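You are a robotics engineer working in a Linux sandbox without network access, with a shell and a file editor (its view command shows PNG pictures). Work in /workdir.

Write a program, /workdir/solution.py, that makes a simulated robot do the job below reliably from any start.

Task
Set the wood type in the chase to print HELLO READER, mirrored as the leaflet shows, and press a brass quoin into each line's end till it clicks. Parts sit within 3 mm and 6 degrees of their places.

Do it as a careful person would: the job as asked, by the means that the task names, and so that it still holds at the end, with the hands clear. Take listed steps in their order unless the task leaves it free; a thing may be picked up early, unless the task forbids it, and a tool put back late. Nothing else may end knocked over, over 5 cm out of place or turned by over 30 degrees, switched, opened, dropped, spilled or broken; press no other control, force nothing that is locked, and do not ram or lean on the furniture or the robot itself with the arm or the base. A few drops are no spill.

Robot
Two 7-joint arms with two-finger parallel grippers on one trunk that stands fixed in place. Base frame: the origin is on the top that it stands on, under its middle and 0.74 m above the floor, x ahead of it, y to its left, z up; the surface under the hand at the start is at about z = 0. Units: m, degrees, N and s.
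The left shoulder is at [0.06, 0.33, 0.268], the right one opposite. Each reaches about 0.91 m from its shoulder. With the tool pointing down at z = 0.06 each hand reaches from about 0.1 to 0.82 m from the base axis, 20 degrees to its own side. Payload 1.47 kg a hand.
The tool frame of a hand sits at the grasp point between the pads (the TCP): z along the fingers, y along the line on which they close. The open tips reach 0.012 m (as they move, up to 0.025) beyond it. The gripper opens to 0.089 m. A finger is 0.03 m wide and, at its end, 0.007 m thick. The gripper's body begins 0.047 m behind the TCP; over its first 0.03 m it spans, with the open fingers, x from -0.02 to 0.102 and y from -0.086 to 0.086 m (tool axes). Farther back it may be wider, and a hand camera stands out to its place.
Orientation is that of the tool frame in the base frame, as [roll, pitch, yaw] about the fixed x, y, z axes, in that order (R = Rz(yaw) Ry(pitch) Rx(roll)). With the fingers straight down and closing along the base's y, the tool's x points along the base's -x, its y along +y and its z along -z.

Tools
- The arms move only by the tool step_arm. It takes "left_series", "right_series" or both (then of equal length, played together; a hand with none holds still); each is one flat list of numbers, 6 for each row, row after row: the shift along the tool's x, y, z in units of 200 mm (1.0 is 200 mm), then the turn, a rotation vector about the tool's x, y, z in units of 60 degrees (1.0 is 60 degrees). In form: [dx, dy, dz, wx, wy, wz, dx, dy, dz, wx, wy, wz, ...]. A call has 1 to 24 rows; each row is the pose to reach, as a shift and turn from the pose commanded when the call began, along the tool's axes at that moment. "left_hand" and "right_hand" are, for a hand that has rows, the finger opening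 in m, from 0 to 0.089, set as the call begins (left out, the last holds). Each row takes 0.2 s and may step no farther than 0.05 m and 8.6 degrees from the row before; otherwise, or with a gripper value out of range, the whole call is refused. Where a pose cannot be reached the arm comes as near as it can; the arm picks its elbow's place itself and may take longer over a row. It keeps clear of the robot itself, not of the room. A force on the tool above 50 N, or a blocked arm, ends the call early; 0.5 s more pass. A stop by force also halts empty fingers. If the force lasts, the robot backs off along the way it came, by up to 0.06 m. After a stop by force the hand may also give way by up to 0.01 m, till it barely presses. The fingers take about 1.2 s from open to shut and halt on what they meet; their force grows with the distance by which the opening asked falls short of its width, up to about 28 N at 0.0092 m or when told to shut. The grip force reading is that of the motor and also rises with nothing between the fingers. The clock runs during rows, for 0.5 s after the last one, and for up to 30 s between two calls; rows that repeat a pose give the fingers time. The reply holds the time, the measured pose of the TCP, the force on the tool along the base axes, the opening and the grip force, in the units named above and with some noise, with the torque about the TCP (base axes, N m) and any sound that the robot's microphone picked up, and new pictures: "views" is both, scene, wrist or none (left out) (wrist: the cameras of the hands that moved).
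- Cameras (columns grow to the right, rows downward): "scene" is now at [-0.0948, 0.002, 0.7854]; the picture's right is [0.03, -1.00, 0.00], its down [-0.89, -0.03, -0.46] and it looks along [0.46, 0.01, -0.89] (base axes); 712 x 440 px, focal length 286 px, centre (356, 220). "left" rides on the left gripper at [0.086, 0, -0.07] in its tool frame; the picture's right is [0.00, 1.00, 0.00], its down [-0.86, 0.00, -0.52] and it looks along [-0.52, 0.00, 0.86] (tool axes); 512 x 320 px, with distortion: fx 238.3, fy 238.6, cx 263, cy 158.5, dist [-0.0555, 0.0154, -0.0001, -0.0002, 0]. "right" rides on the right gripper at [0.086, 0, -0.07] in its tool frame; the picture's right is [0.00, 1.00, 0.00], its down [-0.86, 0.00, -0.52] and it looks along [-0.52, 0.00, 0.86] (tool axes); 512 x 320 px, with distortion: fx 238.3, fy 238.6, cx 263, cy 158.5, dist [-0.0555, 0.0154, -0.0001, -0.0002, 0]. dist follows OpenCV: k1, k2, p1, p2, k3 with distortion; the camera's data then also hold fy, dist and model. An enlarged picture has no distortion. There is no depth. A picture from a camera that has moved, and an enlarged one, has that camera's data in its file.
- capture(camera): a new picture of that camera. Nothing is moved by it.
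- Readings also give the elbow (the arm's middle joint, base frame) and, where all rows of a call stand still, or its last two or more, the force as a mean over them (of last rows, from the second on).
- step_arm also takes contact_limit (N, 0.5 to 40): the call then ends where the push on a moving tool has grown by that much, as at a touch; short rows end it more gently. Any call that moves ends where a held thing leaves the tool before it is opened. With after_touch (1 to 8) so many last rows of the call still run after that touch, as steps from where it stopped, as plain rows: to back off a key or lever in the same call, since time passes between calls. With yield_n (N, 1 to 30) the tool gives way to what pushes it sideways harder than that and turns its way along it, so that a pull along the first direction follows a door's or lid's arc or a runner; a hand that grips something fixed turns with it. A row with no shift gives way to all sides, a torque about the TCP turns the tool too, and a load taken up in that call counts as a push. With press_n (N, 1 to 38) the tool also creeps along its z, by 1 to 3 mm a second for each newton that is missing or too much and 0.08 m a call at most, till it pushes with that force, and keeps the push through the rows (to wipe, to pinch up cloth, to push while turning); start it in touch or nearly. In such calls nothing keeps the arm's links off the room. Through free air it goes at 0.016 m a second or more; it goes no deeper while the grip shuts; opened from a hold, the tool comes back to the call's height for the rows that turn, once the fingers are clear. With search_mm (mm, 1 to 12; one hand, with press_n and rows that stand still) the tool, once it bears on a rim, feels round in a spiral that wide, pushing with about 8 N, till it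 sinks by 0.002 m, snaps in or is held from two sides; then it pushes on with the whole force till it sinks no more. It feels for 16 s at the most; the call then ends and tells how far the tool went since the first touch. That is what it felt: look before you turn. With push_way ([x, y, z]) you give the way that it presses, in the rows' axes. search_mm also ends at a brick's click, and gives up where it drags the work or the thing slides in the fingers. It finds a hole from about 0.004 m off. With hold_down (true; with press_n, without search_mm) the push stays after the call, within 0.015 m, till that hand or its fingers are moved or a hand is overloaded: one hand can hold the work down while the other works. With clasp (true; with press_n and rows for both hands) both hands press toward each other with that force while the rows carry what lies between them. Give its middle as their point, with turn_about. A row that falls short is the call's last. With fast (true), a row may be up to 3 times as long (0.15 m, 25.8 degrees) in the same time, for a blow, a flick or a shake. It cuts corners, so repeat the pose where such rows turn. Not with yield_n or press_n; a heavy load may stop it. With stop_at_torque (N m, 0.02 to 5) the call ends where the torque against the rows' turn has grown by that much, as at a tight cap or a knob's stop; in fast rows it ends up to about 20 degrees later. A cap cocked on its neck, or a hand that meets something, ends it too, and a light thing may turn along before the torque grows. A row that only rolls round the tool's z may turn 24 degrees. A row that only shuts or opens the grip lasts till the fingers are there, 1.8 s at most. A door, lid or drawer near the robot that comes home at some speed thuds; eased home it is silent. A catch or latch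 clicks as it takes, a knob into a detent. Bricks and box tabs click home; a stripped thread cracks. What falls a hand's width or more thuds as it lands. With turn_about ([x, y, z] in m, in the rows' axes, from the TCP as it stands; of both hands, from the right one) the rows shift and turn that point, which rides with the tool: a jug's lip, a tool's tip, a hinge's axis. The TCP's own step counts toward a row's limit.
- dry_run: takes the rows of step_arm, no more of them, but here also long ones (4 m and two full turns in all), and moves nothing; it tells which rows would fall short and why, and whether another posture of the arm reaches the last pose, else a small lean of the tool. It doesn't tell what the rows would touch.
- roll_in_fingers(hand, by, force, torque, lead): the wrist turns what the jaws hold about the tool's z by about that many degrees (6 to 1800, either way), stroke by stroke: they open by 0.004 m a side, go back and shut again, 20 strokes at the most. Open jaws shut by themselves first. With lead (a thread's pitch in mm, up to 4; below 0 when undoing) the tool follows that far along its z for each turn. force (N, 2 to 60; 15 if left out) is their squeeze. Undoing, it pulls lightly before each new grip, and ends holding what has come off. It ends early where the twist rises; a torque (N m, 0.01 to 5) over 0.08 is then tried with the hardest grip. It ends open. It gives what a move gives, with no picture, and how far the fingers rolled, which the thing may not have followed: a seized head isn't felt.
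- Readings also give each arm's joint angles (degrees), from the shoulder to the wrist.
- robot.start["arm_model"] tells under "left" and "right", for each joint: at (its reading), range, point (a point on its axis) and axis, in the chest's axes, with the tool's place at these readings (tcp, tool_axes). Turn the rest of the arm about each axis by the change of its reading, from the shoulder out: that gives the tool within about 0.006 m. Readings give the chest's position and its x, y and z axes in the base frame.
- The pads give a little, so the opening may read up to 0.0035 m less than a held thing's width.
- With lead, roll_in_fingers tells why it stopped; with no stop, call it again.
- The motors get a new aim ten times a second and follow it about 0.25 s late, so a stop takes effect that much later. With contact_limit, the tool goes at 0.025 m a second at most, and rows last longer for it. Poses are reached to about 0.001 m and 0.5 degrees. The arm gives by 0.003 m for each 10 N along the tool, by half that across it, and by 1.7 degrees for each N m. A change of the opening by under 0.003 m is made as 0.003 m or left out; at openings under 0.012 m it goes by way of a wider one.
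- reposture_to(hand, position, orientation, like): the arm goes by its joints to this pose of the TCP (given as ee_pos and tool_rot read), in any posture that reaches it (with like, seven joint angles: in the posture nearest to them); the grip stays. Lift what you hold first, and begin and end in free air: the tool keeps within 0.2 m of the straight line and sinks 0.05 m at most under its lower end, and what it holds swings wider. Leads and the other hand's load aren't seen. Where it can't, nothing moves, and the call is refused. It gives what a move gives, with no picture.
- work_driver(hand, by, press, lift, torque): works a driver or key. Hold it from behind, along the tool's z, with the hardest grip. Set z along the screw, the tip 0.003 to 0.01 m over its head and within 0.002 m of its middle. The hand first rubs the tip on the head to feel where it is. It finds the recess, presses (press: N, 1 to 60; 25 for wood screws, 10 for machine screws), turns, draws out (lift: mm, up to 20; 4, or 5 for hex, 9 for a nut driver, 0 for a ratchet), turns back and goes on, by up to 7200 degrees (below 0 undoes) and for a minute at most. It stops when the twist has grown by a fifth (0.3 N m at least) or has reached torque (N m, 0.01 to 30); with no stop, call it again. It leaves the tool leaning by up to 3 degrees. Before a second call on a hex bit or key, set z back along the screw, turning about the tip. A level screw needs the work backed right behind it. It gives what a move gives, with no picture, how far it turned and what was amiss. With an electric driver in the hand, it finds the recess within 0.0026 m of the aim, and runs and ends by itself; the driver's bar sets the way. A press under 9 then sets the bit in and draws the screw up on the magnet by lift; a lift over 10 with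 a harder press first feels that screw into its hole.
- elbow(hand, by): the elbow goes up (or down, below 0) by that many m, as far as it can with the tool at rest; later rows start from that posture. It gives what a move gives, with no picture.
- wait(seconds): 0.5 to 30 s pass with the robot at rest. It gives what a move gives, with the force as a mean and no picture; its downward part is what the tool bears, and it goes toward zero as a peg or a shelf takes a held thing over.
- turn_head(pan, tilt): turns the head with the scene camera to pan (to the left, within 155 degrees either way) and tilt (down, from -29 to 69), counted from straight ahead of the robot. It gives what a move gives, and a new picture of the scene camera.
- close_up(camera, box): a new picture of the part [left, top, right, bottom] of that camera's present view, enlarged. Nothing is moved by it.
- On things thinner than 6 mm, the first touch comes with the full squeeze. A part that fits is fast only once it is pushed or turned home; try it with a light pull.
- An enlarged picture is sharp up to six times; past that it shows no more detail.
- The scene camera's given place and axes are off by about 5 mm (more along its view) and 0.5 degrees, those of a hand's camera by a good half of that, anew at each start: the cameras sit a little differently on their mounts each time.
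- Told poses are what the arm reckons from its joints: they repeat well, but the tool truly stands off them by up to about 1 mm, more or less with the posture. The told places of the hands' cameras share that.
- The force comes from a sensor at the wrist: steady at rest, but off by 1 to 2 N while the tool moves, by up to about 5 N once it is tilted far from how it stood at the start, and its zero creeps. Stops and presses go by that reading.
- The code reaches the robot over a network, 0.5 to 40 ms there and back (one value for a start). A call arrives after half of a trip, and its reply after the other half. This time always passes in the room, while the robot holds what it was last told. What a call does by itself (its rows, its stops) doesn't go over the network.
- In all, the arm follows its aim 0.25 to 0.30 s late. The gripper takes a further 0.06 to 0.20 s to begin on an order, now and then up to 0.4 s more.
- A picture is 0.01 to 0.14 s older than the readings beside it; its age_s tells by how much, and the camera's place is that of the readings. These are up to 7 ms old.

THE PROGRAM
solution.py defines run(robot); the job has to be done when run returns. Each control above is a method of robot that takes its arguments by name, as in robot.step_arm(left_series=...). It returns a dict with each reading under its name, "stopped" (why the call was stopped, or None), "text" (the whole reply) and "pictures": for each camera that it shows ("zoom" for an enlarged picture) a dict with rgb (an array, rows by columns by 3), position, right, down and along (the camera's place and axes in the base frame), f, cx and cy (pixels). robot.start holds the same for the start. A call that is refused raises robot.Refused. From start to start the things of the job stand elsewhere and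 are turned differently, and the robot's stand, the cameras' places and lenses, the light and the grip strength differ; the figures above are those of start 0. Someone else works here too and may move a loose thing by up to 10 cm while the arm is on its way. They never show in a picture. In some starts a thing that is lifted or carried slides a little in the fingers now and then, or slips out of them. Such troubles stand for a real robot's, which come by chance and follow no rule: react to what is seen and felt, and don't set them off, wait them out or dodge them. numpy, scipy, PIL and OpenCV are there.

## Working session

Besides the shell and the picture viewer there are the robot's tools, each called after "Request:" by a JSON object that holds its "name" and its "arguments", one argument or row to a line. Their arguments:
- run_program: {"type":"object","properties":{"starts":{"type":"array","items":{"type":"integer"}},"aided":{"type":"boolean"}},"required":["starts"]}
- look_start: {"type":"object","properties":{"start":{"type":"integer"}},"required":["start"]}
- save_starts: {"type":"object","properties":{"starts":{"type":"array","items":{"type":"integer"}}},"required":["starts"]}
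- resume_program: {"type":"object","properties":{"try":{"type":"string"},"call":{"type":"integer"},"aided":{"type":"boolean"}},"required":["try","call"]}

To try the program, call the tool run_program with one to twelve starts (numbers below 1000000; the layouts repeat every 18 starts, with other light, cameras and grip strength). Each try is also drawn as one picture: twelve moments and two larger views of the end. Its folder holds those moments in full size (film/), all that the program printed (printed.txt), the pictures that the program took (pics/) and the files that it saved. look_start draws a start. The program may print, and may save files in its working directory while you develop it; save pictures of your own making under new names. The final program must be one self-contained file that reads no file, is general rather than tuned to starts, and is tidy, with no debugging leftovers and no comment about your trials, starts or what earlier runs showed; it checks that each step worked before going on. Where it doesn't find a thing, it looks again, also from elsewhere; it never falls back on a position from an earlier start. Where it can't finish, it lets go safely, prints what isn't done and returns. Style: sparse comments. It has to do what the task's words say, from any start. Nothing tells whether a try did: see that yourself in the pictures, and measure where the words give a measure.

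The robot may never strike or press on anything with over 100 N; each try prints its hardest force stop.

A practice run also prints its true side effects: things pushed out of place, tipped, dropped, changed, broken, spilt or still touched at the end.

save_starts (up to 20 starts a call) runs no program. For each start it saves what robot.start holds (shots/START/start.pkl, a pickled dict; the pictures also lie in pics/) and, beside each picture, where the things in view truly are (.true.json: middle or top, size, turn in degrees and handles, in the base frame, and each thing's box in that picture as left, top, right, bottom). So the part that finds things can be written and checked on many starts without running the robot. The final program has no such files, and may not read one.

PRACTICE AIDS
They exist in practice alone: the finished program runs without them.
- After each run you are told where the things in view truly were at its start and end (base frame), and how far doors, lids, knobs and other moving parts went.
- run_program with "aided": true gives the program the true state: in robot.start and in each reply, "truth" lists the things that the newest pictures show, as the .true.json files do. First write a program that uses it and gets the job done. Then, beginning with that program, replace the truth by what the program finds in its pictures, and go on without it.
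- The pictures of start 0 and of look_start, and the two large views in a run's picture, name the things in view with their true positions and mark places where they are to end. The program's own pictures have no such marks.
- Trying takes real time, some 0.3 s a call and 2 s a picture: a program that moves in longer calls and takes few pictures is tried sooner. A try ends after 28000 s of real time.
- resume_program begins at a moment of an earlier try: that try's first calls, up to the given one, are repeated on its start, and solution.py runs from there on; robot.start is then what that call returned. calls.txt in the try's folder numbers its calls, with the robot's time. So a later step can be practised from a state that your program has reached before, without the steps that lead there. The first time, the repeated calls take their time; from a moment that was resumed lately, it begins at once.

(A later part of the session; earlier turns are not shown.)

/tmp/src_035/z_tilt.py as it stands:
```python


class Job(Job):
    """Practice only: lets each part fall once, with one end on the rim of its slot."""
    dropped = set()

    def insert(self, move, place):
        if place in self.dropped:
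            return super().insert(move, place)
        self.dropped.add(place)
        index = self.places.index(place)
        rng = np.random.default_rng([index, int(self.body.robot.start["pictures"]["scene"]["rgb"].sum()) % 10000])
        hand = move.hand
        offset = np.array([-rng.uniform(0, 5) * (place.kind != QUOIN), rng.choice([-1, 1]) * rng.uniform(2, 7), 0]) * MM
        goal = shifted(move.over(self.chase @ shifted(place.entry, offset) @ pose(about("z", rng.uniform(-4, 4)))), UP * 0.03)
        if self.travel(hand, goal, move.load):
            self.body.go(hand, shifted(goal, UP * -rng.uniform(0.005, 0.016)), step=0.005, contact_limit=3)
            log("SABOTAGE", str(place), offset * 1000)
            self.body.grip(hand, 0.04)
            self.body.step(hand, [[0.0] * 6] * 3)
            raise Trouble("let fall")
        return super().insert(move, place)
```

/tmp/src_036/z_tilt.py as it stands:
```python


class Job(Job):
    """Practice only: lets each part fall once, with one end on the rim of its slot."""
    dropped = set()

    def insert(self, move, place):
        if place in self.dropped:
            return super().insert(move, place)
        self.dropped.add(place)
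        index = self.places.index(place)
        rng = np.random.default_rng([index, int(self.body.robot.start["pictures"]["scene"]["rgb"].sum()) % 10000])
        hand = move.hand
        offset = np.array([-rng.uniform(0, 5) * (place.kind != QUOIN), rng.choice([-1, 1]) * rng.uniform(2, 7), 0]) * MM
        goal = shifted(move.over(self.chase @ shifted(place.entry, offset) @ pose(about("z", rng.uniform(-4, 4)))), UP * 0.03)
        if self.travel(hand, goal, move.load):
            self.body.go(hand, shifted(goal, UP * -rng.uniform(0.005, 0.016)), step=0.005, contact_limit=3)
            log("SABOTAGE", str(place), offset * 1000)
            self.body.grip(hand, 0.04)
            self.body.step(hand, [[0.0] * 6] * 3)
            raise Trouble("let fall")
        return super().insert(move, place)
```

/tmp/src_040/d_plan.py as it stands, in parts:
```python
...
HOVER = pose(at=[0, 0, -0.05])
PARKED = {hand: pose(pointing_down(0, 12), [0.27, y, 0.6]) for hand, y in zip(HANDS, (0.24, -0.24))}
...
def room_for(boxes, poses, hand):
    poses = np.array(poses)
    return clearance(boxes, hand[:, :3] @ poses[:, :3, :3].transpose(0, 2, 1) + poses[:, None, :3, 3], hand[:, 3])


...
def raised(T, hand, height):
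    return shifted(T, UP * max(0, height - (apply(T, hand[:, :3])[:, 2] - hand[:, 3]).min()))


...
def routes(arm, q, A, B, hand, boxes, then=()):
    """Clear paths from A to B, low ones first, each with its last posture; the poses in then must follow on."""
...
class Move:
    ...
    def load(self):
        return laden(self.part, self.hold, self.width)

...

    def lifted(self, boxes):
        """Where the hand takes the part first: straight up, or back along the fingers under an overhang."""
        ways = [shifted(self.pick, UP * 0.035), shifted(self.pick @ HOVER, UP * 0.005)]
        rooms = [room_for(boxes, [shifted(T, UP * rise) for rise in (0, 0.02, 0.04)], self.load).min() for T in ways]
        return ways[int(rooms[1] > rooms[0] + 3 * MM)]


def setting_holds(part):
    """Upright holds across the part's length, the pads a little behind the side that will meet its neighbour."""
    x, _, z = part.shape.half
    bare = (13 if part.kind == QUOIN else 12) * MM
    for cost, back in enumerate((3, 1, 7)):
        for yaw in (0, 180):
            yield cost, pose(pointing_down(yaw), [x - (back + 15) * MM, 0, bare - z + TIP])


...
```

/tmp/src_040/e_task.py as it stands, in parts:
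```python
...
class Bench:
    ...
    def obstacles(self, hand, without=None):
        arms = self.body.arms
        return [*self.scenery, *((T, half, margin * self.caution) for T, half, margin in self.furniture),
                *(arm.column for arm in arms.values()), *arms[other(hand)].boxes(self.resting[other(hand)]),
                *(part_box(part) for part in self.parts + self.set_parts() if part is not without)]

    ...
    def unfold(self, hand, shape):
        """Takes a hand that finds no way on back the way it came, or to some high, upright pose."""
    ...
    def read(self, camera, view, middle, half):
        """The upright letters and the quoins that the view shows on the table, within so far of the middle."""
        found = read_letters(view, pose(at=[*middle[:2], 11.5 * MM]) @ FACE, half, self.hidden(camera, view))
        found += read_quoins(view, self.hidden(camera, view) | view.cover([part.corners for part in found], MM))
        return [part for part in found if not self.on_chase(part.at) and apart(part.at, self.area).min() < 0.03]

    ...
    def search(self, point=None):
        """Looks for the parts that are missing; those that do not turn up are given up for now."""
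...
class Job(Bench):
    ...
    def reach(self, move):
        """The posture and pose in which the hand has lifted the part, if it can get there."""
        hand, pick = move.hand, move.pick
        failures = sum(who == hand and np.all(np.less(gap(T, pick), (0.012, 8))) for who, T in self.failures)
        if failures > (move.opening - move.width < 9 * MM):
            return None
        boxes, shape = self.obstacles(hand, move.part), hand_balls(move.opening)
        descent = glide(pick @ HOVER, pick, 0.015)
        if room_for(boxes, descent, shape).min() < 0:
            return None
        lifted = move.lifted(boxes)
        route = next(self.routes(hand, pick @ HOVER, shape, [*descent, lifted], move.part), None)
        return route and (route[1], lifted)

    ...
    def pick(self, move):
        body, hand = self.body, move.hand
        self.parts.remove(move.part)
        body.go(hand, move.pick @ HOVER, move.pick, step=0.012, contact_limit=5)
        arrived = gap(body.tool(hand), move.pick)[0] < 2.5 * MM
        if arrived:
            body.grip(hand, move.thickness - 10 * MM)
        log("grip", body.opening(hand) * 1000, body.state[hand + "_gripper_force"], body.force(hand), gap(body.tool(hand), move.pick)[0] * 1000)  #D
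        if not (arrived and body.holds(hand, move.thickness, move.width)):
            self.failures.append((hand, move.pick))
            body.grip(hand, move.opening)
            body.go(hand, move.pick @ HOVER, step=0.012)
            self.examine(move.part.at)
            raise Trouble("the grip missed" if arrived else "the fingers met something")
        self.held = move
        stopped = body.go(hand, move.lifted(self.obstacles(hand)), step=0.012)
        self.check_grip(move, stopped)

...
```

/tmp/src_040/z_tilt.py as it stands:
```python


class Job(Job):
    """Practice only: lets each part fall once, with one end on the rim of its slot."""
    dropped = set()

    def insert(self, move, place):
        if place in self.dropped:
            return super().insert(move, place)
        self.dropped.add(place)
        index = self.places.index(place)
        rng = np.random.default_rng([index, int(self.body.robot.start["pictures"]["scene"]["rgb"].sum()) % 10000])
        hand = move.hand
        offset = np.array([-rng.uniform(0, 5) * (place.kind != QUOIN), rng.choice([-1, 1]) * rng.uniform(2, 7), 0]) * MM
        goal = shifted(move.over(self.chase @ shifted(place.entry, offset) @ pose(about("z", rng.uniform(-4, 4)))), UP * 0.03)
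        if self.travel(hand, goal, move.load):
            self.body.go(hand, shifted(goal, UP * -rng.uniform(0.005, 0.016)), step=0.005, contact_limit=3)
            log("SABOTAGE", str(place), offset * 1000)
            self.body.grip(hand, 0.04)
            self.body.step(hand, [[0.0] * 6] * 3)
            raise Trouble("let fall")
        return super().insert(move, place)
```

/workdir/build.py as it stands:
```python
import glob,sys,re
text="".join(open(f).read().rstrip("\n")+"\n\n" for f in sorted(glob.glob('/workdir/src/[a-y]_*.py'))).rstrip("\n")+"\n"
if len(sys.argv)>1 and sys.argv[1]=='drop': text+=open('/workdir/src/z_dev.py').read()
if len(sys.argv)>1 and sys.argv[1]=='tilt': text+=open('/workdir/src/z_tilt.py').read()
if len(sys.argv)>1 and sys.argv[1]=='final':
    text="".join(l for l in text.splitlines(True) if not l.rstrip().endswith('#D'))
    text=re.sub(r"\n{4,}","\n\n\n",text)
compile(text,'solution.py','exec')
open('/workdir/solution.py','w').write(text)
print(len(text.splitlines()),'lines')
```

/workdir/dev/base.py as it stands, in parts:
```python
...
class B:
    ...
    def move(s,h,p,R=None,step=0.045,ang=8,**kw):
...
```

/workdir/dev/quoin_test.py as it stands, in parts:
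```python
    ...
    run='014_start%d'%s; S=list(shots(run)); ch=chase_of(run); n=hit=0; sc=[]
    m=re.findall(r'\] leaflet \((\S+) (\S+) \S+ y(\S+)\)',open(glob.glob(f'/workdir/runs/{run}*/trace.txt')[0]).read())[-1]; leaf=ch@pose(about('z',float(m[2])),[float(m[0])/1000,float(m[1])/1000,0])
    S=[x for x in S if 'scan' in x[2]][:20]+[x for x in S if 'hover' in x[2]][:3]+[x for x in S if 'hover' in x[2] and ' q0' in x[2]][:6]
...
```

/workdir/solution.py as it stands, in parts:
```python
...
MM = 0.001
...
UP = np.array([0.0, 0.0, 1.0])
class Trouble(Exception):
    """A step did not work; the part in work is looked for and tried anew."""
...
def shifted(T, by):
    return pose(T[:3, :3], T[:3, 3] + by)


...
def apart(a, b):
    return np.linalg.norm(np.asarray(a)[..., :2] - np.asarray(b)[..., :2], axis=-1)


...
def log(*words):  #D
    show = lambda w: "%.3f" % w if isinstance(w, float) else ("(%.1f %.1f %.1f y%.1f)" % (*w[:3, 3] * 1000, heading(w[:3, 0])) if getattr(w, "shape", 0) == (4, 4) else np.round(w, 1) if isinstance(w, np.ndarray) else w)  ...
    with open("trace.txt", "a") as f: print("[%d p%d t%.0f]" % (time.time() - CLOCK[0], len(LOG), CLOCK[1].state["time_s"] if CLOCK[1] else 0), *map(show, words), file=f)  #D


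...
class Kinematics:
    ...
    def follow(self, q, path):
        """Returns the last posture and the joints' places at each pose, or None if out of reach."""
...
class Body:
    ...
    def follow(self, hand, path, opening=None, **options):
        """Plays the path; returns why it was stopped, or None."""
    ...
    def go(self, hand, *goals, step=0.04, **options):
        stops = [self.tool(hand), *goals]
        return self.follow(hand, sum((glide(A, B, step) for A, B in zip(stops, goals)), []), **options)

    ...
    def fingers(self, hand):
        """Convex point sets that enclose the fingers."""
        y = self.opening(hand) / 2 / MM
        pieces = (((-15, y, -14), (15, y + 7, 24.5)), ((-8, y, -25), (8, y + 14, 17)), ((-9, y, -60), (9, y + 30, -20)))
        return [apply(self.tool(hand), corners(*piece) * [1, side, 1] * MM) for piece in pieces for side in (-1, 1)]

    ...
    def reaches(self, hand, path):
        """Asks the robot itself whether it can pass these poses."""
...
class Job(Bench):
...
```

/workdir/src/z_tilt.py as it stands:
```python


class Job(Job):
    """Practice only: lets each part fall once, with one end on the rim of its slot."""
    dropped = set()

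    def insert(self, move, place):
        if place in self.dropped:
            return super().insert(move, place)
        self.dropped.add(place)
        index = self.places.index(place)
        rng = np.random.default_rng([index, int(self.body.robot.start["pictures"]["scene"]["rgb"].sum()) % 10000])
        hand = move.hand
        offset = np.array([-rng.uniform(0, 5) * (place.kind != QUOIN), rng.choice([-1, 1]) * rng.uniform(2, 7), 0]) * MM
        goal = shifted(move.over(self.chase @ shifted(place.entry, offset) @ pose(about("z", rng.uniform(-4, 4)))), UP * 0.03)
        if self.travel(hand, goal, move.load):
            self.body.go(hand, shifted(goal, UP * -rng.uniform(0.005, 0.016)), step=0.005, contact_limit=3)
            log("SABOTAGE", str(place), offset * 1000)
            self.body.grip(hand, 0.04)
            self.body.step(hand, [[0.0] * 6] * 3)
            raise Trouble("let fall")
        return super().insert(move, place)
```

View /workdir/runs/042_start5019/film.png

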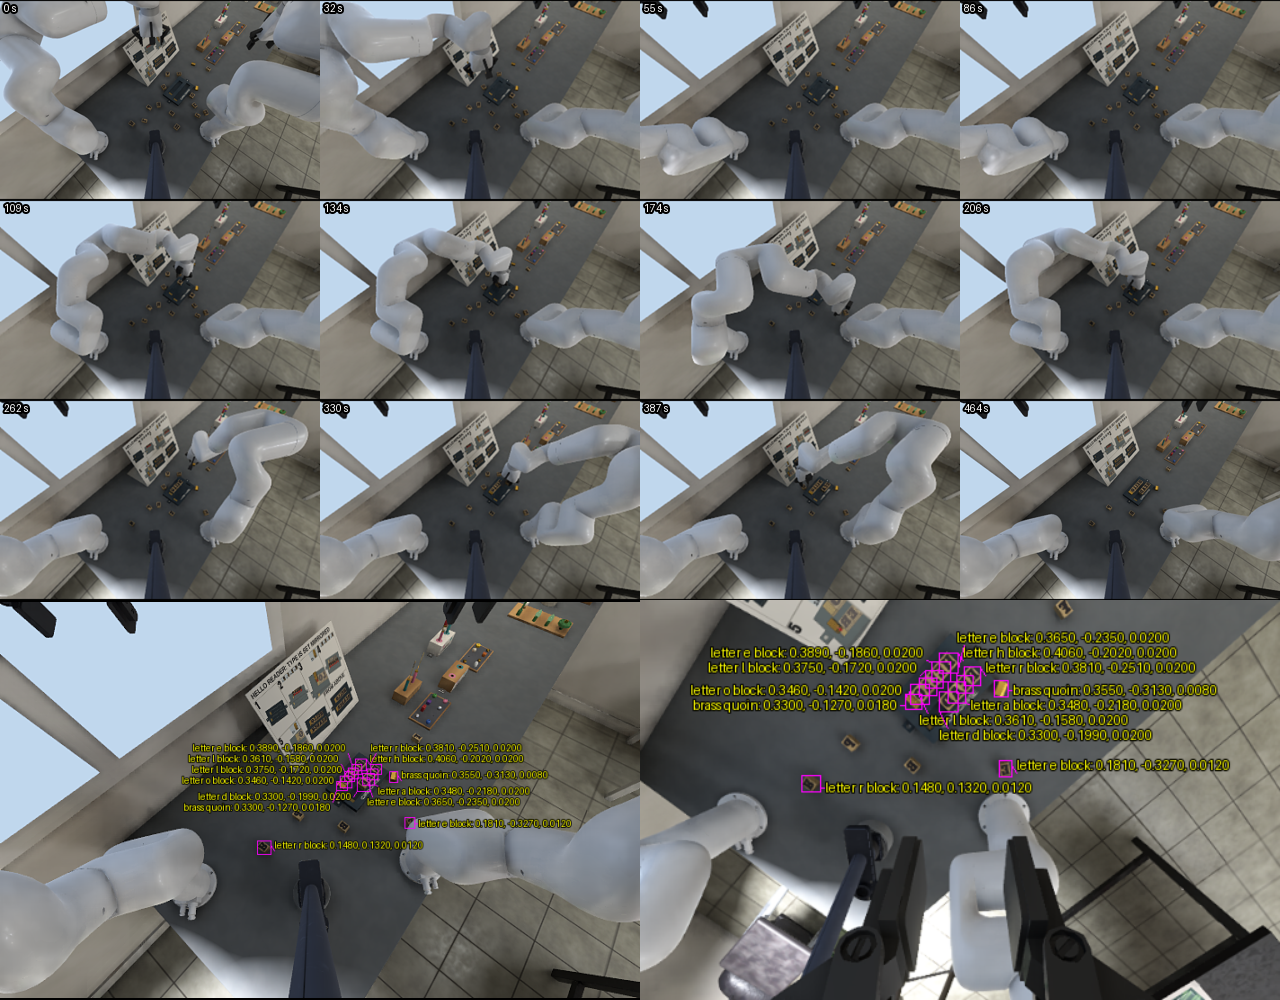

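```bash
cd /workdir && grep -H -A2 "MOVE.*(1[5-9][0-9]\.[0-9] -3[1-4]" runs/*/trace.txt | grep "MOVE\|travel" | cut -c1-200 | tail -24; echo; grep -h "DRY" runs/0[2-4]*/trace.txt | sed 's/.*DRY//; s/short by.*//; s/rows\? [0-9, -]*//g' | sort | uniq -c | sort -rn | head -12; echo; grep -c "DRY" runs/0[2-4]*/trace.txt | grep -v ":0" | tr '\n' ' ' | sed 's#runs/##g; s#/trace.txt##g'; echo; python - <<'E'
import glob,re,numpy as np,pickle
q=[]
for f in glob.glob('/workdir/runs/0[2-4]*/trace.txt'):
    for l in open(f):
        m=re.search(r'travel . \d+ \[([^\]]*)\]',l)
        if m: q.append([float(x) for x in m.group(1).split()])
q=np.array(q); print(len(q), np.percentile(q[:,3],[50,90,99,99.7,100])); print(q[q[:,3]>=168][:25])
print(pickle.load(open('/workdir/shots/15/start.pkl','rb'))['arm_model']['right']['range'])
E
```

```text
runs/014_start113/trace.txt:[322 p39 t233] MOVE the H of HELLO right direct (199.7 -34.3 36.5 y-109.6) lean 0 0.042 [-4.9  0.  25. ]
runs/014_start113/trace.txt-[326 p39 t238]   travel r 16 [ 60. -31. -10.  79. -18. 123.  40.] [-0. -0.  0.  0. -0. -0.  0.] 
runs/018_start141/trace.txt:[525 p80 t428] MOVE the E of READER left staging (181.9 -325.9 28.2 y10.9) lean -10 0.033 [-0.   8.3 16.7]
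runs/018_start141/trace.txt-[530 p80 t434]   travel r 20 [  4. -32.  10.  80.   3. 119.  15.] [ 1.  0. -0. -0. -0. -0.  0.] 
runs/018_start141/trace.txt-[534 p80 t440]   travel l 20 [61. 52. 24. 70. -9. 62. 92.] [-0.  0.  0.  0. -0. -0.  0.] 
runs/023_start160/trace.txt:[265 p38 t153] MOVE the L of HELLO left direct (182.8 -34.6 36.5 y3.7) lean 0 0.042 [-8.3  0.  25. ]
runs/023_start160/trace.txt-[269 p38 t161]   travel l 33 [ 57.  -2.  15. 146.   1.  36.  75.] [ 4.  0. -4. -0. -0.  0. -0.] 
runs/025_start159/trace.txt:[414 p69 t436] MOVE the E of READER left staging (179.0 -328.3 28.2 y11.2) lean -10 0.033 [ 0.   4.3 16.7]
runs/025_start159/trace.txt-[416 p69 t440]   travel r 13 [ 43. -31.  -4.  80. -12. 121.  32.] [ 0.  0. -0. -0.  0.  0. -0.] 
runs/025_start159/trace.txt-[420 p69 t446]   travel l 20 [69. 49. 10. 70.  2. 61. 86.] [-0.  0.  0. -1. -0.  1.  0.] 
runs/025_start159/trace.txt:[422 p70 t446] MOVE the E of READER left staging (180.8 -325.2 28.2 y11.7) lean -10 0.033 [ 0.   8.3 16.7]
runs/025_start159/trace.txt-[423 p70 t448]   travel l 1 [69. 50. 10. 70.  3. 62. 87.] [-0. -1.  0.  1. -0. -1. -0.] 
runs/027_start123/trace.txt:[691 p138 t784] MOVE the E of READER right staging (171.0 -329.0 30.2 y11.3) lean -28 0.033 [ 0.  -4.5 18.7]
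runs/027_start123/trace.txt-[697 p138 t793]   travel r 19 [-46. -47.  61. 168.  33.  75. -35.] [ 0.  1. -1. -0. -1. -0.  0.] 
runs/035_start123/trace.txt:[697 p144 t768] MOVE the E of READER left staging (181.5 -329.9 28.2 y11.6) lean -10 0.033 [-0.   4.3 16.7]
runs/035_start123/trace.txt-[700 p144 t774]   travel r 20 [-31. -37.  20.  80.  17. 123.  -3.] [-1. -0. -0. -0.  0.  0. -1.] 
runs/035_start123/trace.txt-[704 p144 t781]   travel l 20 [ 54.  56.  37.  68. -22.  64.  98.] [-1.  1.  2. -0. -2.  0.  1.] 
runs/042_start5019/trace.txt:[371 p65 t422] MOVE the E of READER right staging (167.9 -330.6 30.2 y11.3) lean -28 0.033 [ 0.  -8.5 18.7]
runs/042_start5019/trace.txt-[374 p65 t428]   travel r 9 [ 34. -32. -33. 170. -19.  68.  10.] [ 0.  0. -0. -0.  0.  0.  0.] 

     66  right hand would fall short: (: the arm would meet the robot's body; 
     44  right hand would fall short: (: the arm would meet the other arm; 
     40  left hand would fall short: (: the arm would meet the other arm; 
      1  left hand would fall short: (: the arm is stretched; 

023_start147:6 023_start160:3 024_start135:9 024_start139:6 024_start143:12 025_start139:3 025_start148:6 025_start65:10 027_start123:24 027_start128:3 028_start133:3 034_start133:3 034_start2019:1 035_start123:9 035_start2021:1 038_start3012:4 042_start5019:48 
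4113 [132. 158. 172. 174. 176.]
[[ -10.  -56.   31.  173.   29.   63.  114.]
 [  48.  -53.  -26.  173.  -23.   60. -106.]
 [   1.  -38.   30.  173.   26.   44.  108.]
 [  56.  -43.  -20.  170.  -35.   45. -116.]
 [ 113.  -56.    6.  176.    6.   60.   25.]
 [  34.  -39.   -6.  170.   14.   42.  113.]
 [  22.  -38.  -18.  168.    3.   42.  116.]
 [ -34.  -47.   32.  169.   28.   57.  137.]
 [  20.  -37.   -1.  169.  -20.   50.  -73.]
 [  51.  -26.  -26.  168.  -19.   37.  -47.]
 [  -8.  -44.   33.  174.   30.   48.   83.]
 [ -33.  -47.   42.  174.   38.   52.   69.]
 [  32.  -62.   14.  171.   19.   46.  -14.]
 [  32.  -62.   13.  171.   19.   46.  -14.]
 [  31.  -40.   34.  172.   29.   47.  -96.]
 [   5.  -28.   -9.  169.   -6.   39.  -12.]
 [  -1.  -38.  -24.  173.  -21.   44.  -70.]
 [  83.  -25.  -10.  169.  -37.   43.  -59.]
 [ 109.  -54.  -56.  170.  -51.   60. -145.]
 [  42.  -42.  -25.  169.   -4.   45.  114.]
 [  96.  -62.  -45.  169.  -58.   70.  -86.]
 [  60.  -60.  -35.  176.  -38.   48. -164.]
 [  42.  -35.   12.  176.  -25.   26.  -16.]
 [  -5.  -33.  -19.  171.  -15.   42.  -28.]
 [  83.  -34.   19.  172.   19.   52. -168.]]
[[-175.0, 175.0], [-116.0, 118.0], [-175.0, 175.0], [-3.0, 181.0], [-175.0, 175.0], [-95.0, 178.0], [-175.0, 175.0]]
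```

```bash
cd /workdir && grep -v DRY runs/042_start5019/trace.txt | tail -14 | cut -c1-200; grep -n "def glide_to" -A62 src/e_task.py; cat dev/plan_test.py | head -90
```

```text
[374 p66 t428]   off 3.419 0.255 3.557
[377 p66 t432] grip 20.700 25.000 [-0.2 -0.9  0.4] 0.286
[378 p66 t433] TROUBLE fell short
[382 p67 t434] NOWAY to park right
[382 p67 t434]   retrace 1
[383 p67 t435] TROUBLE no room to set it down
[386 p68 t436] NOWAY to park right
[395 p68 t442] TROUBLE no room to set it down
[397 p69 t443] NOWAY to park right
[407 p69 t449] TROUBLE no room to set it down
[407 p69 t449] STOPPED the E of READER could not be set
[410 p70 t449] NOWAY to park right
[427 p70 t463]   travel r 14 [  6. -31.   9.  80.   2. 119.  15.] [ 1. -0. -0.  0. -0. -0.  0.] 
[428 p70 t464] END
71:    def glide_to(self, hand, goal, shape, then=(), without=None, opening=None):
72-        for path, _ in itertools.islice(self.routes(hand, goal, shape, then, without, kinds=[routes]), 3):
73-            if self.body.reaches(hand, path + list(then)):
74-                told = self.body.arms[hand].follow(self.body.joints(hand), path)[0]  #D
75-                self.trails[hand] = path
76-                stopped = self.body.follow(hand, path + [goal], opening)
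77-                log("  travel", hand[0], len(path), np.degrees(self.body.joints(hand)).round(), np.degrees(told - self.body.joints(hand)).round(), stopped or "")  #D
78-                if stopped:
79-                    raise Trouble("stopped on the way: " + stopped)
80-                return True
81-        return False
82-
83-    def travel(self, hand, goal, shape, then=(), without=None, opening=None):
84-        """Goes to the goal by a clear way; gives whether there was one."""
85-        if self.glide_to(hand, goal, shape, then, without, opening):
86-            return True
87-        for (start, stops), _ in self.routes(hand, goal, shape, then, without, kinds=[leaps]):
88-            if self.glide_to(hand, start, shape, (), without, opening) and self.body.leap(hand, stops):
89-                return self.glide_to(hand, goal, shape, then, without)
90-        return False
91-
92-    def retrace(self, hand, shape):
93-        """Goes back along the hand's last path till a way to its parking place is open; gives whether it did."""
94-        tool, q, trail = self.body.tool(hand), self.body.joints(hand), self.trails[hand]
95-        if not trail:
96-            return False
97-        nearest = np.argmin([np.dot(gap(tool, T), (1, 0.005)) for T in trail])
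98-        path = glide(tool, trail[nearest], 0.015) + trail[:nearest][::-1]
99-        rooms = room_for(self.obstacles(hand), [tool, *path], shape)
100-        for count in range(1, len(path) + 1, 3):
101-            reached = self.body.arms[hand].follow(q, path[:count])
102-            if reached is None or rooms[:count + 1].min() < min(rooms[0], 0):
103-                break
104-            if next(self.routes(hand, PARKED[hand], shape, start=(reached[0], path[count - 1])), None):
105-                log("  retrace", count)  #D
106-                self.trails[hand] = []
107-                return not self.body.follow(hand, path[:count])
108-        return False
109-
110-    def unfold(self, hand, shape):
111-        """Takes a hand that finds no way on back the way it came, or to some high, upright pose."""
112-        tool = self.body.tool(hand)
113-        keep(noway=(hand, self.body.joints(hand), tool, shape, self.obstacles(hand)), start={k: v for k, v in self.body.robot.start.items() if k != "pictures"}); log("NOWAY to park", hand)  #D
114-        if self.retrace(hand, shape):
115-            return
116-        for height, share, spin in itertools.product((0.3, 0.15), (0.5, 0), (0, 90, -90)):
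117-            at = tool[:2, 3] + share * (PARKED[hand] - tool)[:2, 3]
118-            if self.travel(hand, pose(pointing_down(yaw_of(tool) + spin), [*at, max(height, tool[2, 3])]), shape):
119-                break
120-        self.body.raise_elbow(hand)
121-
122-    def park(self, hand):
123-        shape = hand_balls(round(self.body.opening(hand), 3))
124-        for _ in range(3):
125-            if self.travel(hand, PARKED[hand], shape):
126-                self.body.raise_elbow(hand)
127-                break
128-            self.unfold(hand, shape)
129-        self.resting[hand] = self.body.joints(hand)
130-
131-    def use(self, hand):
132-        """Parks the hands but this one."""
133-        for idle in HANDS:
from mock import *
import sys
OYAW=float(os.environ.get('OYAW',0))
def true_parts(s):
    out=[]
    for t in truth(s):
        n=t['name'].split()
        if 'block' in n: out.append(Part(n[1].upper(),SHAPES[n[1].upper()].resting(about('z',t['yaw']),t['centre']),1,0.0003))
        if 'quoin' in n:
            foot=about('z',t['yaw'])[:,0]; out.append(Part(QUOIN,SHAPES[QUOIN].resting(np.array([UP,np.cross(-foot,UP),-foot]).T,t['centre']),1,0.0003))
    if s==11 and not any(p.kind=='O' for p in out): out.append(Part('O',SHAPES['O'].resting(about('z',OYAW),(float(os.environ.get('OX',-0.116)),float(os.environ.get('OY',0.019)))),1,0.0003))
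    return out
class Mock(Job):
    def find_chase(s):
        views={'scene':View(s.body.robot.start['pictures']['scene'],I4)}; v=views['scene']
        s.chase,q=max([fit_outline(v,CHASE_OUTLINE,T,ON_TABLE,(8,5,3)) for T in chase_guesses(v)],key=lambda f:f[1]); return views
    def calibrate(s,hand):
        s.use(hand); middle=apply(s.chase,UP*RIM); n=[]
        for goal in s.calibration_poses(hand):
            if len(n)<3 and s.travel(hand,goal,hand_balls(OPEN),opening=OPEN): n.append(round(yaw_of(goal)))
        s.note.append('%s%s'%(hand[0],n))
    def settle_in(s):
        s.eyes.look=lambda *a: View(s.body.robot.start['pictures']['scene'],I4); Job.settle_in(s)
    def search(s,point=None):
        if s.truth: s.parts,s.truth=s.truth,None
    def approach(s,move):
        s.use(move.hand); s.body.robot.width=move.width
        if not s.travel(move.hand,move.pick@HOVER,hand_balls(move.opening),[move.pick],move.part,move.opening): s.failures+=[(move.hand,move.pick)]*2; s.note.append('NOWAY'); return False
        s.note.append('%s%s%s'%(move.part.kind[0],move.hand[0],'' if move.rolled is None else '*%.0f'%np.degrees(np.arcsin(move.pick[2,0])))+('' if move.opening-move.width>0.01 else 'n'))
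        return True
    def glide_to(s,hand,goal,shape,*a,**k):
        f=s.body.follow
        def spy(h,path,*b,**kw):
            if s.held:
                z=max((T@inv(s.held.hold))[2,3] for T in path)
                if z>0.1: s.note.append('^%.0f'%(z*100))  # HEIGHTS
            return f(h,path,*b,**kw)
        s.body.follow=spy
        try: return Job.glide_to(s,hand,goal,shape,*a,**k)
        finally: s.body.follow=f
    def sight(s,move,place): return s.chase
    def check_place(s,hand,place): place.part=Part(place.kind,s.chase@place.T)
    def proofread(s,row):
        line=apply(s.chase,rectangle(SLOTS[row],0.03)); hand=s.hands_for(line.mean(0))[0]
        if not any(s.aim(hand,line.mean(0),[y],(15,0),0.26) for y in yaw_of(s.body.tool(hand))+np.array([0,90,180,270])): s.note.append('NOPROOF')
        return []
    def advance(s,place):
        if not any(p.kind==place.kind for p in s.parts): place.part=Part(place.kind,s.chase@place.T); s.note.append('-'); return
        t=time.time(); Job.advance(s,place)
        if time.time()-t>5: s.note.append('(%.0fs)'%(time.time()-t))
if __name__=='__main__':
  for s in map(int,sys.argv[1:]) if len(sys.argv)>1 else range(18):
    r=Robot(s); j=Mock(r); j.truth=true_parts(s); j.note=[]; t=time.time()
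    try: j.do(); j.use(None)
    except Trouble as e: j.note.append('TROUBLE %s'%e)
    print(s,' '.join(j.note),'| %.0fs calls %d sim %.0f'%(time.time()-t,r.calls,r.st['time_s']),flush=True)
```

```bash
cd /workdir && python - <<'E'
p='src/d_plan.py'; s=open(p).read()
old=s[s.index('    def lifted(self, boxes):'):s.index('def setting_holds')]
new='''    def lifts(self, boxes):
        """Where the hand may take the part first: straight up or, under an overhang, rather back along the fingers."""
        ways = [shifted(self.pick, UP * 0.035), shifted(self.pick @ HOVER, UP * 0.005)]
        rooms = [room_for(boxes, [shifted(T, UP * rise) for rise in (0, 0.02, 0.04)], self.load).min() for T in ways]
        return ways[::-1] if rooms[1] > rooms[0] + 3 * MM else ways


'''
s=s.replace(old,new); open(p,'w').write(s)
p='src/e_task.py'; s=open(p).read()
s=s.replace("lifted = move.lifted(boxes)","lifted = move.lifts(boxes)[0]")
old=s[s.index("            if next(self.routes(hand, PARKED[hand], shape, start=(reached[0], path[count - 1])), None):"):s.index("    def unfold(")]
new='''            for way, _ in itertools.islice(self.routes(hand, PARKED[hand], shape, start=(reached[0], path[count - 1])), 2):
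                if self.body.reaches(hand, path[:count] + (way if isinstance(way, list) else [way[0]])):
                    log("  retrace", count)  #D
                    self.trails[hand] = []
                    return not self.body.follow(hand, path[:count])
        return False

'''
new=new.replace('''            for way, _ in itertools.islice(self.routes(hand, PARKED[hand], shape, start=(reached[0], path[count - 1])), 2):''','''            onward = self.routes(hand, PARKED[hand], shape, start=(reached[0], path[count - 1]))
            for way, _ in itertools.islice(onward, 2):''')
s=s.replace(old,new)
s=s.replace('''        body, hand = self.body, move.hand
        self.parts.remove(move.part)
        body.go(hand, move.pick @ HOVER, move.pick, step=0.012, contact_limit=5)''','''        body, hand = self.body, move.hand
        lifted = next((T for T in move.lifts(self.obstacles(hand, move.part))
                       if body.reaches(hand, [move.pick @ HOVER, move.pick, T, raised(T, move.load, 0.045)])), None)
        if lifted is None:
            self.failures += [(hand, move.pick)] * 2
            raise Trouble("the arm has no room to lift it")
        self.parts.remove(move.part)
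        body.go(hand, move.pick @ HOVER, move.pick, step=0.012, contact_limit=5)''')
s=s.replace("stopped = body.go(hand, move.lifted(self.obstacles(hand)), step=0.012)","stopped = body.go(hand, lifted, step=0.012)")
open(p,'w').write(s)
E
grep -n "\.lifted(" src/*.py dev/*.py; python build.py && sed -n '/def pick(self, move)/,/def check_grip/p' solution.py | cut -c1-150
```

```text
dev/o11c.py:24:m=Move(hand,O,hold,op,rolled=rolled); lifted=m.lifted(boxes); print(lifted[:3,3],pick[:3,3])
dev/o11d.py:10:m=Move(hand,O,hold,op,rolled=rolled); lifted=m.lifted(boxes)
dev/o11e.py:10:  m=Move(hand,O,hold,op,rolled=rolled); lifted=m.lifted(boxes); lean=np.degrees(np.arcsin(pick[2,0]))
dev/o11g.py:10:  m=Move(hand,O,hold,op,rolled=rolled); lifted=m.lifted(boxes); lean=np.degrees(np.arcsin(pick[2,0]))
2086 lines
    def pick(self, move):
        body, hand = self.body, move.hand
        lifted = next((T for T in move.lifts(self.obstacles(hand, move.part))
                       if body.reaches(hand, [move.pick @ HOVER, move.pick, T, raised(T, move.load, 0.045)])), None)
        if lifted is None:
            self.failures += [(hand, move.pick)] * 2
            raise Trouble("the arm has no room to lift it")
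        self.parts.remove(move.part)
        body.go(hand, move.pick @ HOVER, move.pick, step=0.012, contact_limit=5)
        arrived = gap(body.tool(hand), move.pick)[0] < 2.5 * MM
        if arrived:
            body.grip(hand, move.thickness - 10 * MM)
        log("grip", body.opening(hand) * 1000, body.state[hand + "_gripper_force"], body.force(hand), gap(body.tool(hand), move.pick)[0] * 1000)  #D
        if not (arrived and body.holds(hand, move.thickness, move.width)):
            self.failures.append((hand, move.pick))
            body.grip(hand, move.opening)
            body.go(hand, move.pick @ HOVER, step=0.012)
            self.examine(move.part.at)
            raise Trouble("the grip missed" if arrived else "the fingers met something")
        self.held = move
        stopped = body.go(hand, lifted, step=0.012)
        self.check_grip(move, stopped)

    def check_grip(self, move, stopped=None):
```

Request:
{"name": "run_program", "arguments": {
  "starts": [5019,123]
}}

```text
start 5019: the program ran to its end; ended at 554 s after 383 calls; force stops 0; side effects: none; picture: runs/043_start5019/film.png
truly, at the start (base frame, m): letter h block middle [0.101, -0.132, 0.012], turned 45.0 degrees; letter e block middle [0.174, -0.328, 0.012], turned -79.0 degrees; letter l block middle [0.158, 0.055, 0.012], turned 162.0 degrees; letter l block middle [0.16, -0.271, 0.012], turned 142.0 degrees; letter o block middle [0.3, -0.266, 0.012], turned -133.0 degrees; letter r block middle [0.254, -0.04, 0.012], turned -90.0 degrees; letter e block middle [0.228, -0.267, 0.012], turned 119.0 degrees; letter a block middle [0.489, -0.127, 0.012], turned 80.0 degrees; letter d block middle [0.384, -0.087, 0.012], turned 114.0 degrees; letter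 e block middle [0.484, -0.209, 0.012], turned -3.0 degrees; letter r block middle [0.148, 0.132, 0.012], turned 139.0 degrees; brass quoin middle [0.355, -0.313, 0.008], turned -112.0 degrees; brass quoin middle [0.569, -0.334, 0.008], turned -29.0 degrees; type leaflet middle [0.626, -0.043, 0.133], turned -41.0 degrees; letter f block middle [0.508, -0.433, 0.012], turned -50.0 degrees; letter p block middle [0.242, 0.023, 0.012], turned -44.0 degrees
truly, at the end (base frame, m): letter h block middle [0.406, -0.203, 0.02], turned -45.0 degrees; letter e block middle [0.314, -0.183, 0.02], turned -45.0 degrees; letter l block middle [0.375, -0.172, 0.02], turned -45.0 degrees; letter l block middle [0.361, -0.158, 0.02], turned -45.0 degrees; letter o block middle [0.346, -0.142, 0.02], turned -45.0 degrees; letter r block middle [0.381, -0.251, 0.02], turned -45.0 degrees; letter e block middle [0.389, -0.186, 0.02], turned -45.0 degrees; letter a block middle [0.348, -0.218, 0.02], turned -45.0 degrees; letter d block middle [0.33, -0.2, 0.02], turned -45.0 degrees; letter e block middle [0.365, -0.236, 0.02], turned -45.0 degrees; letter r block middle [0.298, -0.168, 0.02], turned -45.0 degrees; brass quoin middle [0.283, -0.153, 0.018], turned 135.0 degrees; brass quoin middle [0.33, -0.127, 0.018], turned 135.0 degrees
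Both lines are set and locked.

start 123: the program ran to its end; ended at 619 s after 398 calls; force stops 0; side effects: none; picture: runs/043_start123/film.png
truly, at the start (base frame, m): letter h block middle [0.101, -0.132, 0.012], turned 45.0 degrees; letter e block middle [0.174, -0.328, 0.012], turned -79.0 degrees; letter l block middle [0.158, 0.055, 0.012], turned 162.0 degrees; letter l block middle [0.16, -0.271, 0.012], turned 142.0 degrees; letter o block middle [0.3, -0.266, 0.012], turned -133.0 degrees; letter r block middle [0.254, -0.04, 0.012], turned -90.0 degrees; letter e block middle [0.228, -0.267, 0.012], turned 119.0 degrees; letter a block middle [0.489, -0.127, 0.012], turned 80.0 degrees; letter d block middle [0.384, -0.087, 0.012], turned 114.0 degrees; letter e block middle [0.484, -0.209, 0.012], turned -3.0 degrees; letter r block middle [0.148, 0.132, 0.012], turned 139.0 degrees; brass quoin middle [0.355, -0.313, 0.008], turned -112.0 degrees; brass quoin middle [0.569, -0.334, 0.008], turned -29.0 degrees; type leaflet middle [0.626, -0.043, 0.133], turned -41.0 degrees; letter p block middle [0.242, 0.023, 0.012], turned -44.0 degrees; letter f block middle [0.508, -0.433, 0.012], turned -50.0 degrees
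truly, at the end (base frame, m): letter h block middle [0.406, -0.203, 0.02], turned -45.0 degrees; letter e block middle [0.314, -0.183, 0.02], turned -45.0 degrees; letter l block middle [0.375, -0.171, 0.02], turned -45.0 degrees; letter l block middle [0.361, -0.158, 0.02], turned -45.0 degrees; letter o block middle [0.346, -0.142, 0.02], turned -45.0 degrees; letter r block middle [0.381, -0.251, 0.02], turned -45.0 degrees; letter e block middle [0.389, -0.186, 0.02], turned -45.0 degrees; letter a block middle [0.349, -0.218, 0.02], turned -45.0 degrees; letter d block middle [0.33, -0.2, 0.02], turned -45.0 degrees; letter e block middle [0.365, -0.235, 0.02], turned -45.0 degrees; letter r block middle [0.298, -0.168, 0.02], turned -45.0 degrees; brass quoin middle [0.283, -0.153, 0.018], turned 135.0 degrees; brass quoin middle [0.33, -0.127, 0.018], turned -45.0 degrees
Both lines are set and locked.
```

```bash
cd /workdir; for s in 5019 123; do echo == $s; grep -A14 "MOVE the E of READER.*(1[5-9][0-9]\.[0-9] -3[1-4]" runs/043_start$s/trace.txt | cut -c1-190; done
```

```text
== 5019
[394 p66 t422] MOVE the E of READER left staging (180.7 -328.5 28.2 y11.8) lean -10 0.033 [ 0.   4.3 16.7]
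[398 p66 t429]   travel r 20 [ 16. -31.   6.  80.  -2. 119.  20.] [ 0. -0. -1.  0.  0.  0. -0.] 
[401 p66 t434]   travel l 20 [64. 51. 18. 69. -5. 62. 90.] [-1.  0.  1.  0. -1.  0.  0.] 
[401 p67 t434] hover E0.927(173.5,-328.0,11.5)
[401 p67 t434]   off 3.371 0.648 -0.102
[404 p67 t439] grip 20.700 25.400 [0.  0.2 0.5] 1.299
[408 p67 t442]   travel l 6 [53. 45. 23. 82. -9. 62. 56.] [ 0.  0.  0.  0. -0. -0.  0.] 
[410 p67 t444] set down (247.8 -248.7 12.7 y-108.2) 1.167 [0.4 0.6 0.9]
[411 p67 t447] MOVE the E of READER left direct (250.1 -241.6 36.5 y-108.2) lean -0 0.042 [-7.4  0.  25. ]
[413 p67 t450]   travel l 13 [ 43.  40.  36.  92. -27.  57. -20.] [-1.  0.  1.  0. -0. -0.  0.] 
[413 p68 t450] hover E0.936(250.0,-249.0,11.5)
[413 p68 t450]   off 2.200 0.175 12.000
[416 p68 t454] grip 30.000 25.500 [0.  0.2 0.2] 0.365
[420 p68 t459]   travel l 12 [ 42.  31.  24. 105. -16.  48.  29.] [-0.  0.  0. -0. -0.  0.  0.] 
[420 p69 t459] held [0.8 0.2 0. ] 0.000 0.755
== 123
[442 p69 t486] MOVE the E of READER left staging (180.3 -329.4 28.2 y10.9) lean -10 0.033 [ 0.   4.3 16.7]
[446 p69 t493]   travel r 20 [ 33. -30.  -1.  80.  -8. 120.  28.] [ 0. -0. -0.  0. -0. -0. -0.] 
[450 p69 t500]   travel l 24 [ 51.  58.  42.  67. -28.  66. 100.] [-2.  2.  4.  0. -4.  1.  2.] 
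[450 p70 t500] hover E0.947(173.8,-327.6,11.5)
[450 p70 t500]   off 3.495 0.316 0.282
[453 p70 t504] grip 20.800 25.000 [0.5 0.4 0.1] 0.275
[457 p70 t508]   travel l 6 [ 35.  44.  42.  97. -24.  46. 124.] [ 1. -0. -1. -0.  1.  0. -0.] 
[459 p70 t510] set down (248.7 -248.4 11.4 y-48.8) -0.133 [0.6 0.2 0.7]
[462 p70 t513] MOVE the E of READER left direct (243.8 -242.8 36.5 y-48.8) lean 0 0.042 [-7.5  0.  25. ]
[465 p70 t517]   travel l 13 [ 33.  48.  53.  91. -42.  63.  48.] [-0. -0. -0.  0.  0. -0.  0.] 
[465 p71 t517] hover E0.955(249.0,-248.2,11.5)
[465 p71 t517]   off 0.390 0.425 12.000
[468 p71 t521] grip 30.000 25.000 [0.4 0.4 0.1] 0.828
[471 p71 t524]   travel l 5 [ 19.  42.  54. 103. -41.  56.  45.] [-1.  1.  1. -0. -1.  0.  0.] 
[471 p72 t524] held [-1.2  0.8  0. ] 0.000 0.764
```

```bash
cd /workdir && python build.py && cat >> solution.py <<'E'


_reach = Job.reach
def reach(self, move):
    if move.hand == "left" and apart(move.part.at, (0.174, -0.328)) < 0.02:
        return None
    return _reach(self, move)
Job.reach = reach
E
cp solution.py /tmp/forced.py
```

```text
2086 lines
```

Request:
{"name": "run_program", "arguments": {
  "starts": [5019,159]
}}

```text
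start 5019: the program ran to its end; ended at 564 s after 394 calls; force stops 0; side effects: none; picture: runs/044_start5019/film.png
truly, at the start (base frame, m): letter h block middle [0.101, -0.132, 0.012], turned 45.0 degrees; letter e block middle [0.174, -0.328, 0.012], turned -79.0 degrees; letter l block middle [0.158, 0.055, 0.012], turned 162.0 degrees; letter l block middle [0.16, -0.271, 0.012], turned 142.0 degrees; letter o block middle [0.3, -0.266, 0.012], turned -133.0 degrees; letter r block middle [0.254, -0.04, 0.012], turned -90.0 degrees; letter e block middle [0.228, -0.267, 0.012], turned 119.0 degrees; letter a block middle [0.489, -0.127, 0.012], turned 80.0 degrees; letter d block middle [0.384, -0.087, 0.012], turned 114.0 degrees; letter e block middle [0.484, -0.209, 0.012], turned -3.0 degrees; letter r block middle [0.148, 0.132, 0.012], turned 139.0 degrees; brass quoin middle [0.355, -0.313, 0.008], turned -112.0 degrees; brass quoin middle [0.569, -0.334, 0.008], turned -29.0 degrees; type leaflet middle [0.626, -0.043, 0.133], turned -41.0 degrees; letter f block middle [0.508, -0.433, 0.012], turned -50.0 degrees; letter p block middle [0.242, 0.023, 0.012], turned -44.0 degrees
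truly, at the end (base frame, m): letter h block middle [0.406, -0.202, 0.02], turned -45.0 degrees; letter e block middle [0.313, -0.183, 0.02], turned -45.0 degrees; letter l block middle [0.375, -0.172, 0.02], turned -45.0 degrees; letter l block middle [0.361, -0.158, 0.02], turned -45.0 degrees; letter o block middle [0.346, -0.142, 0.02], turned -45.0 degrees; letter r block middle [0.381, -0.251, 0.02], turned -45.0 degrees; letter e block middle [0.389, -0.186, 0.02], turned -45.0 degrees; letter a block middle [0.348, -0.218, 0.02], turned -45.0 degrees; letter d block middle [0.33, -0.2, 0.02], turned -45.0 degrees; letter e block middle [0.365, -0.236, 0.02], turned -45.0 degrees; letter r block middle [0.298, -0.168, 0.02], turned -45.0 degrees; brass quoin middle [0.33, -0.127, 0.018], turned 136.0 degrees; brass quoin middle [0.283, -0.153, 0.018], turned 135.0 degrees
Both lines are set and locked.

start 159: the program ran to its end; ended at 578 s after 424 calls; force stops 0; side effects: none; picture: runs/044_start159/film.png
truly, at the start (base frame, m): letter h block middle [0.101, -0.132, 0.012], turned 45.0 degrees; letter e block middle [0.174, -0.328, 0.012], turned -79.0 degrees; letter l block middle [0.158, 0.055, 0.012], turned 162.0 degrees; letter l block middle [0.16, -0.271, 0.012], turned 142.0 degrees; letter o block middle [0.3, -0.266, 0.012], turned -133.0 degrees; letter r block middle [0.254, -0.04, 0.012], turned -90.0 degrees; letter e block middle [0.228, -0.267, 0.012], turned 119.0 degrees; letter a block middle [0.489, -0.127, 0.012], turned 80.0 degrees; letter d block middle [0.384, -0.087, 0.012], turned 114.0 degrees; letter e block middle [0.484, -0.209, 0.012], turned -3.0 degrees; letter r block middle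 [0.148, 0.132, 0.012], turned 139.0 degrees; brass quoin middle [0.355, -0.313, 0.008], turned -112.0 degrees; brass quoin middle [0.569, -0.334, 0.008], turned -29.0 degrees; type leaflet middle [0.626, -0.043, 0.133], turned -41.0 degrees; letter f block middle [0.508, -0.433, 0.012], turned -50.0 degrees; blue ball bead middle [0.58, -0.497, 0.016], turned -45.0 degrees
truly, at the end (base frame, m): letter h block middle [0.406, -0.203, 0.02], turned -45.0 degrees; letter e block middle [0.313, -0.184, 0.02], turned -45.0 degrees; letter l block middle [0.375, -0.172, 0.02], turned -45.0 degrees; letter l block middle [0.361, -0.158, 0.02], turned -45.0 degrees; letter o block middle [0.345, -0.142, 0.02], turned -45.0 degrees; letter r block middle [0.381, -0.251, 0.02], turned -45.0 degrees; letter e block middle [0.389, -0.186, 0.02], turned -45.0 degrees; letter a block middle [0.349, -0.218, 0.02], turned -45.0 degrees; letter d block middle [0.33, -0.2, 0.02], turned -45.0 degrees; letter e block middle [0.365, -0.236, 0.02], turned -45.0 degrees; letter r block middle [0.298, -0.167, 0.02], turned -45.0 degrees; brass quoin middle [0.33, -0.127, 0.018], turned 135.0 degrees; brass quoin middle [0.283, -0.153, 0.018], turned 134.0 degrees
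Both lines are set and locked.
```

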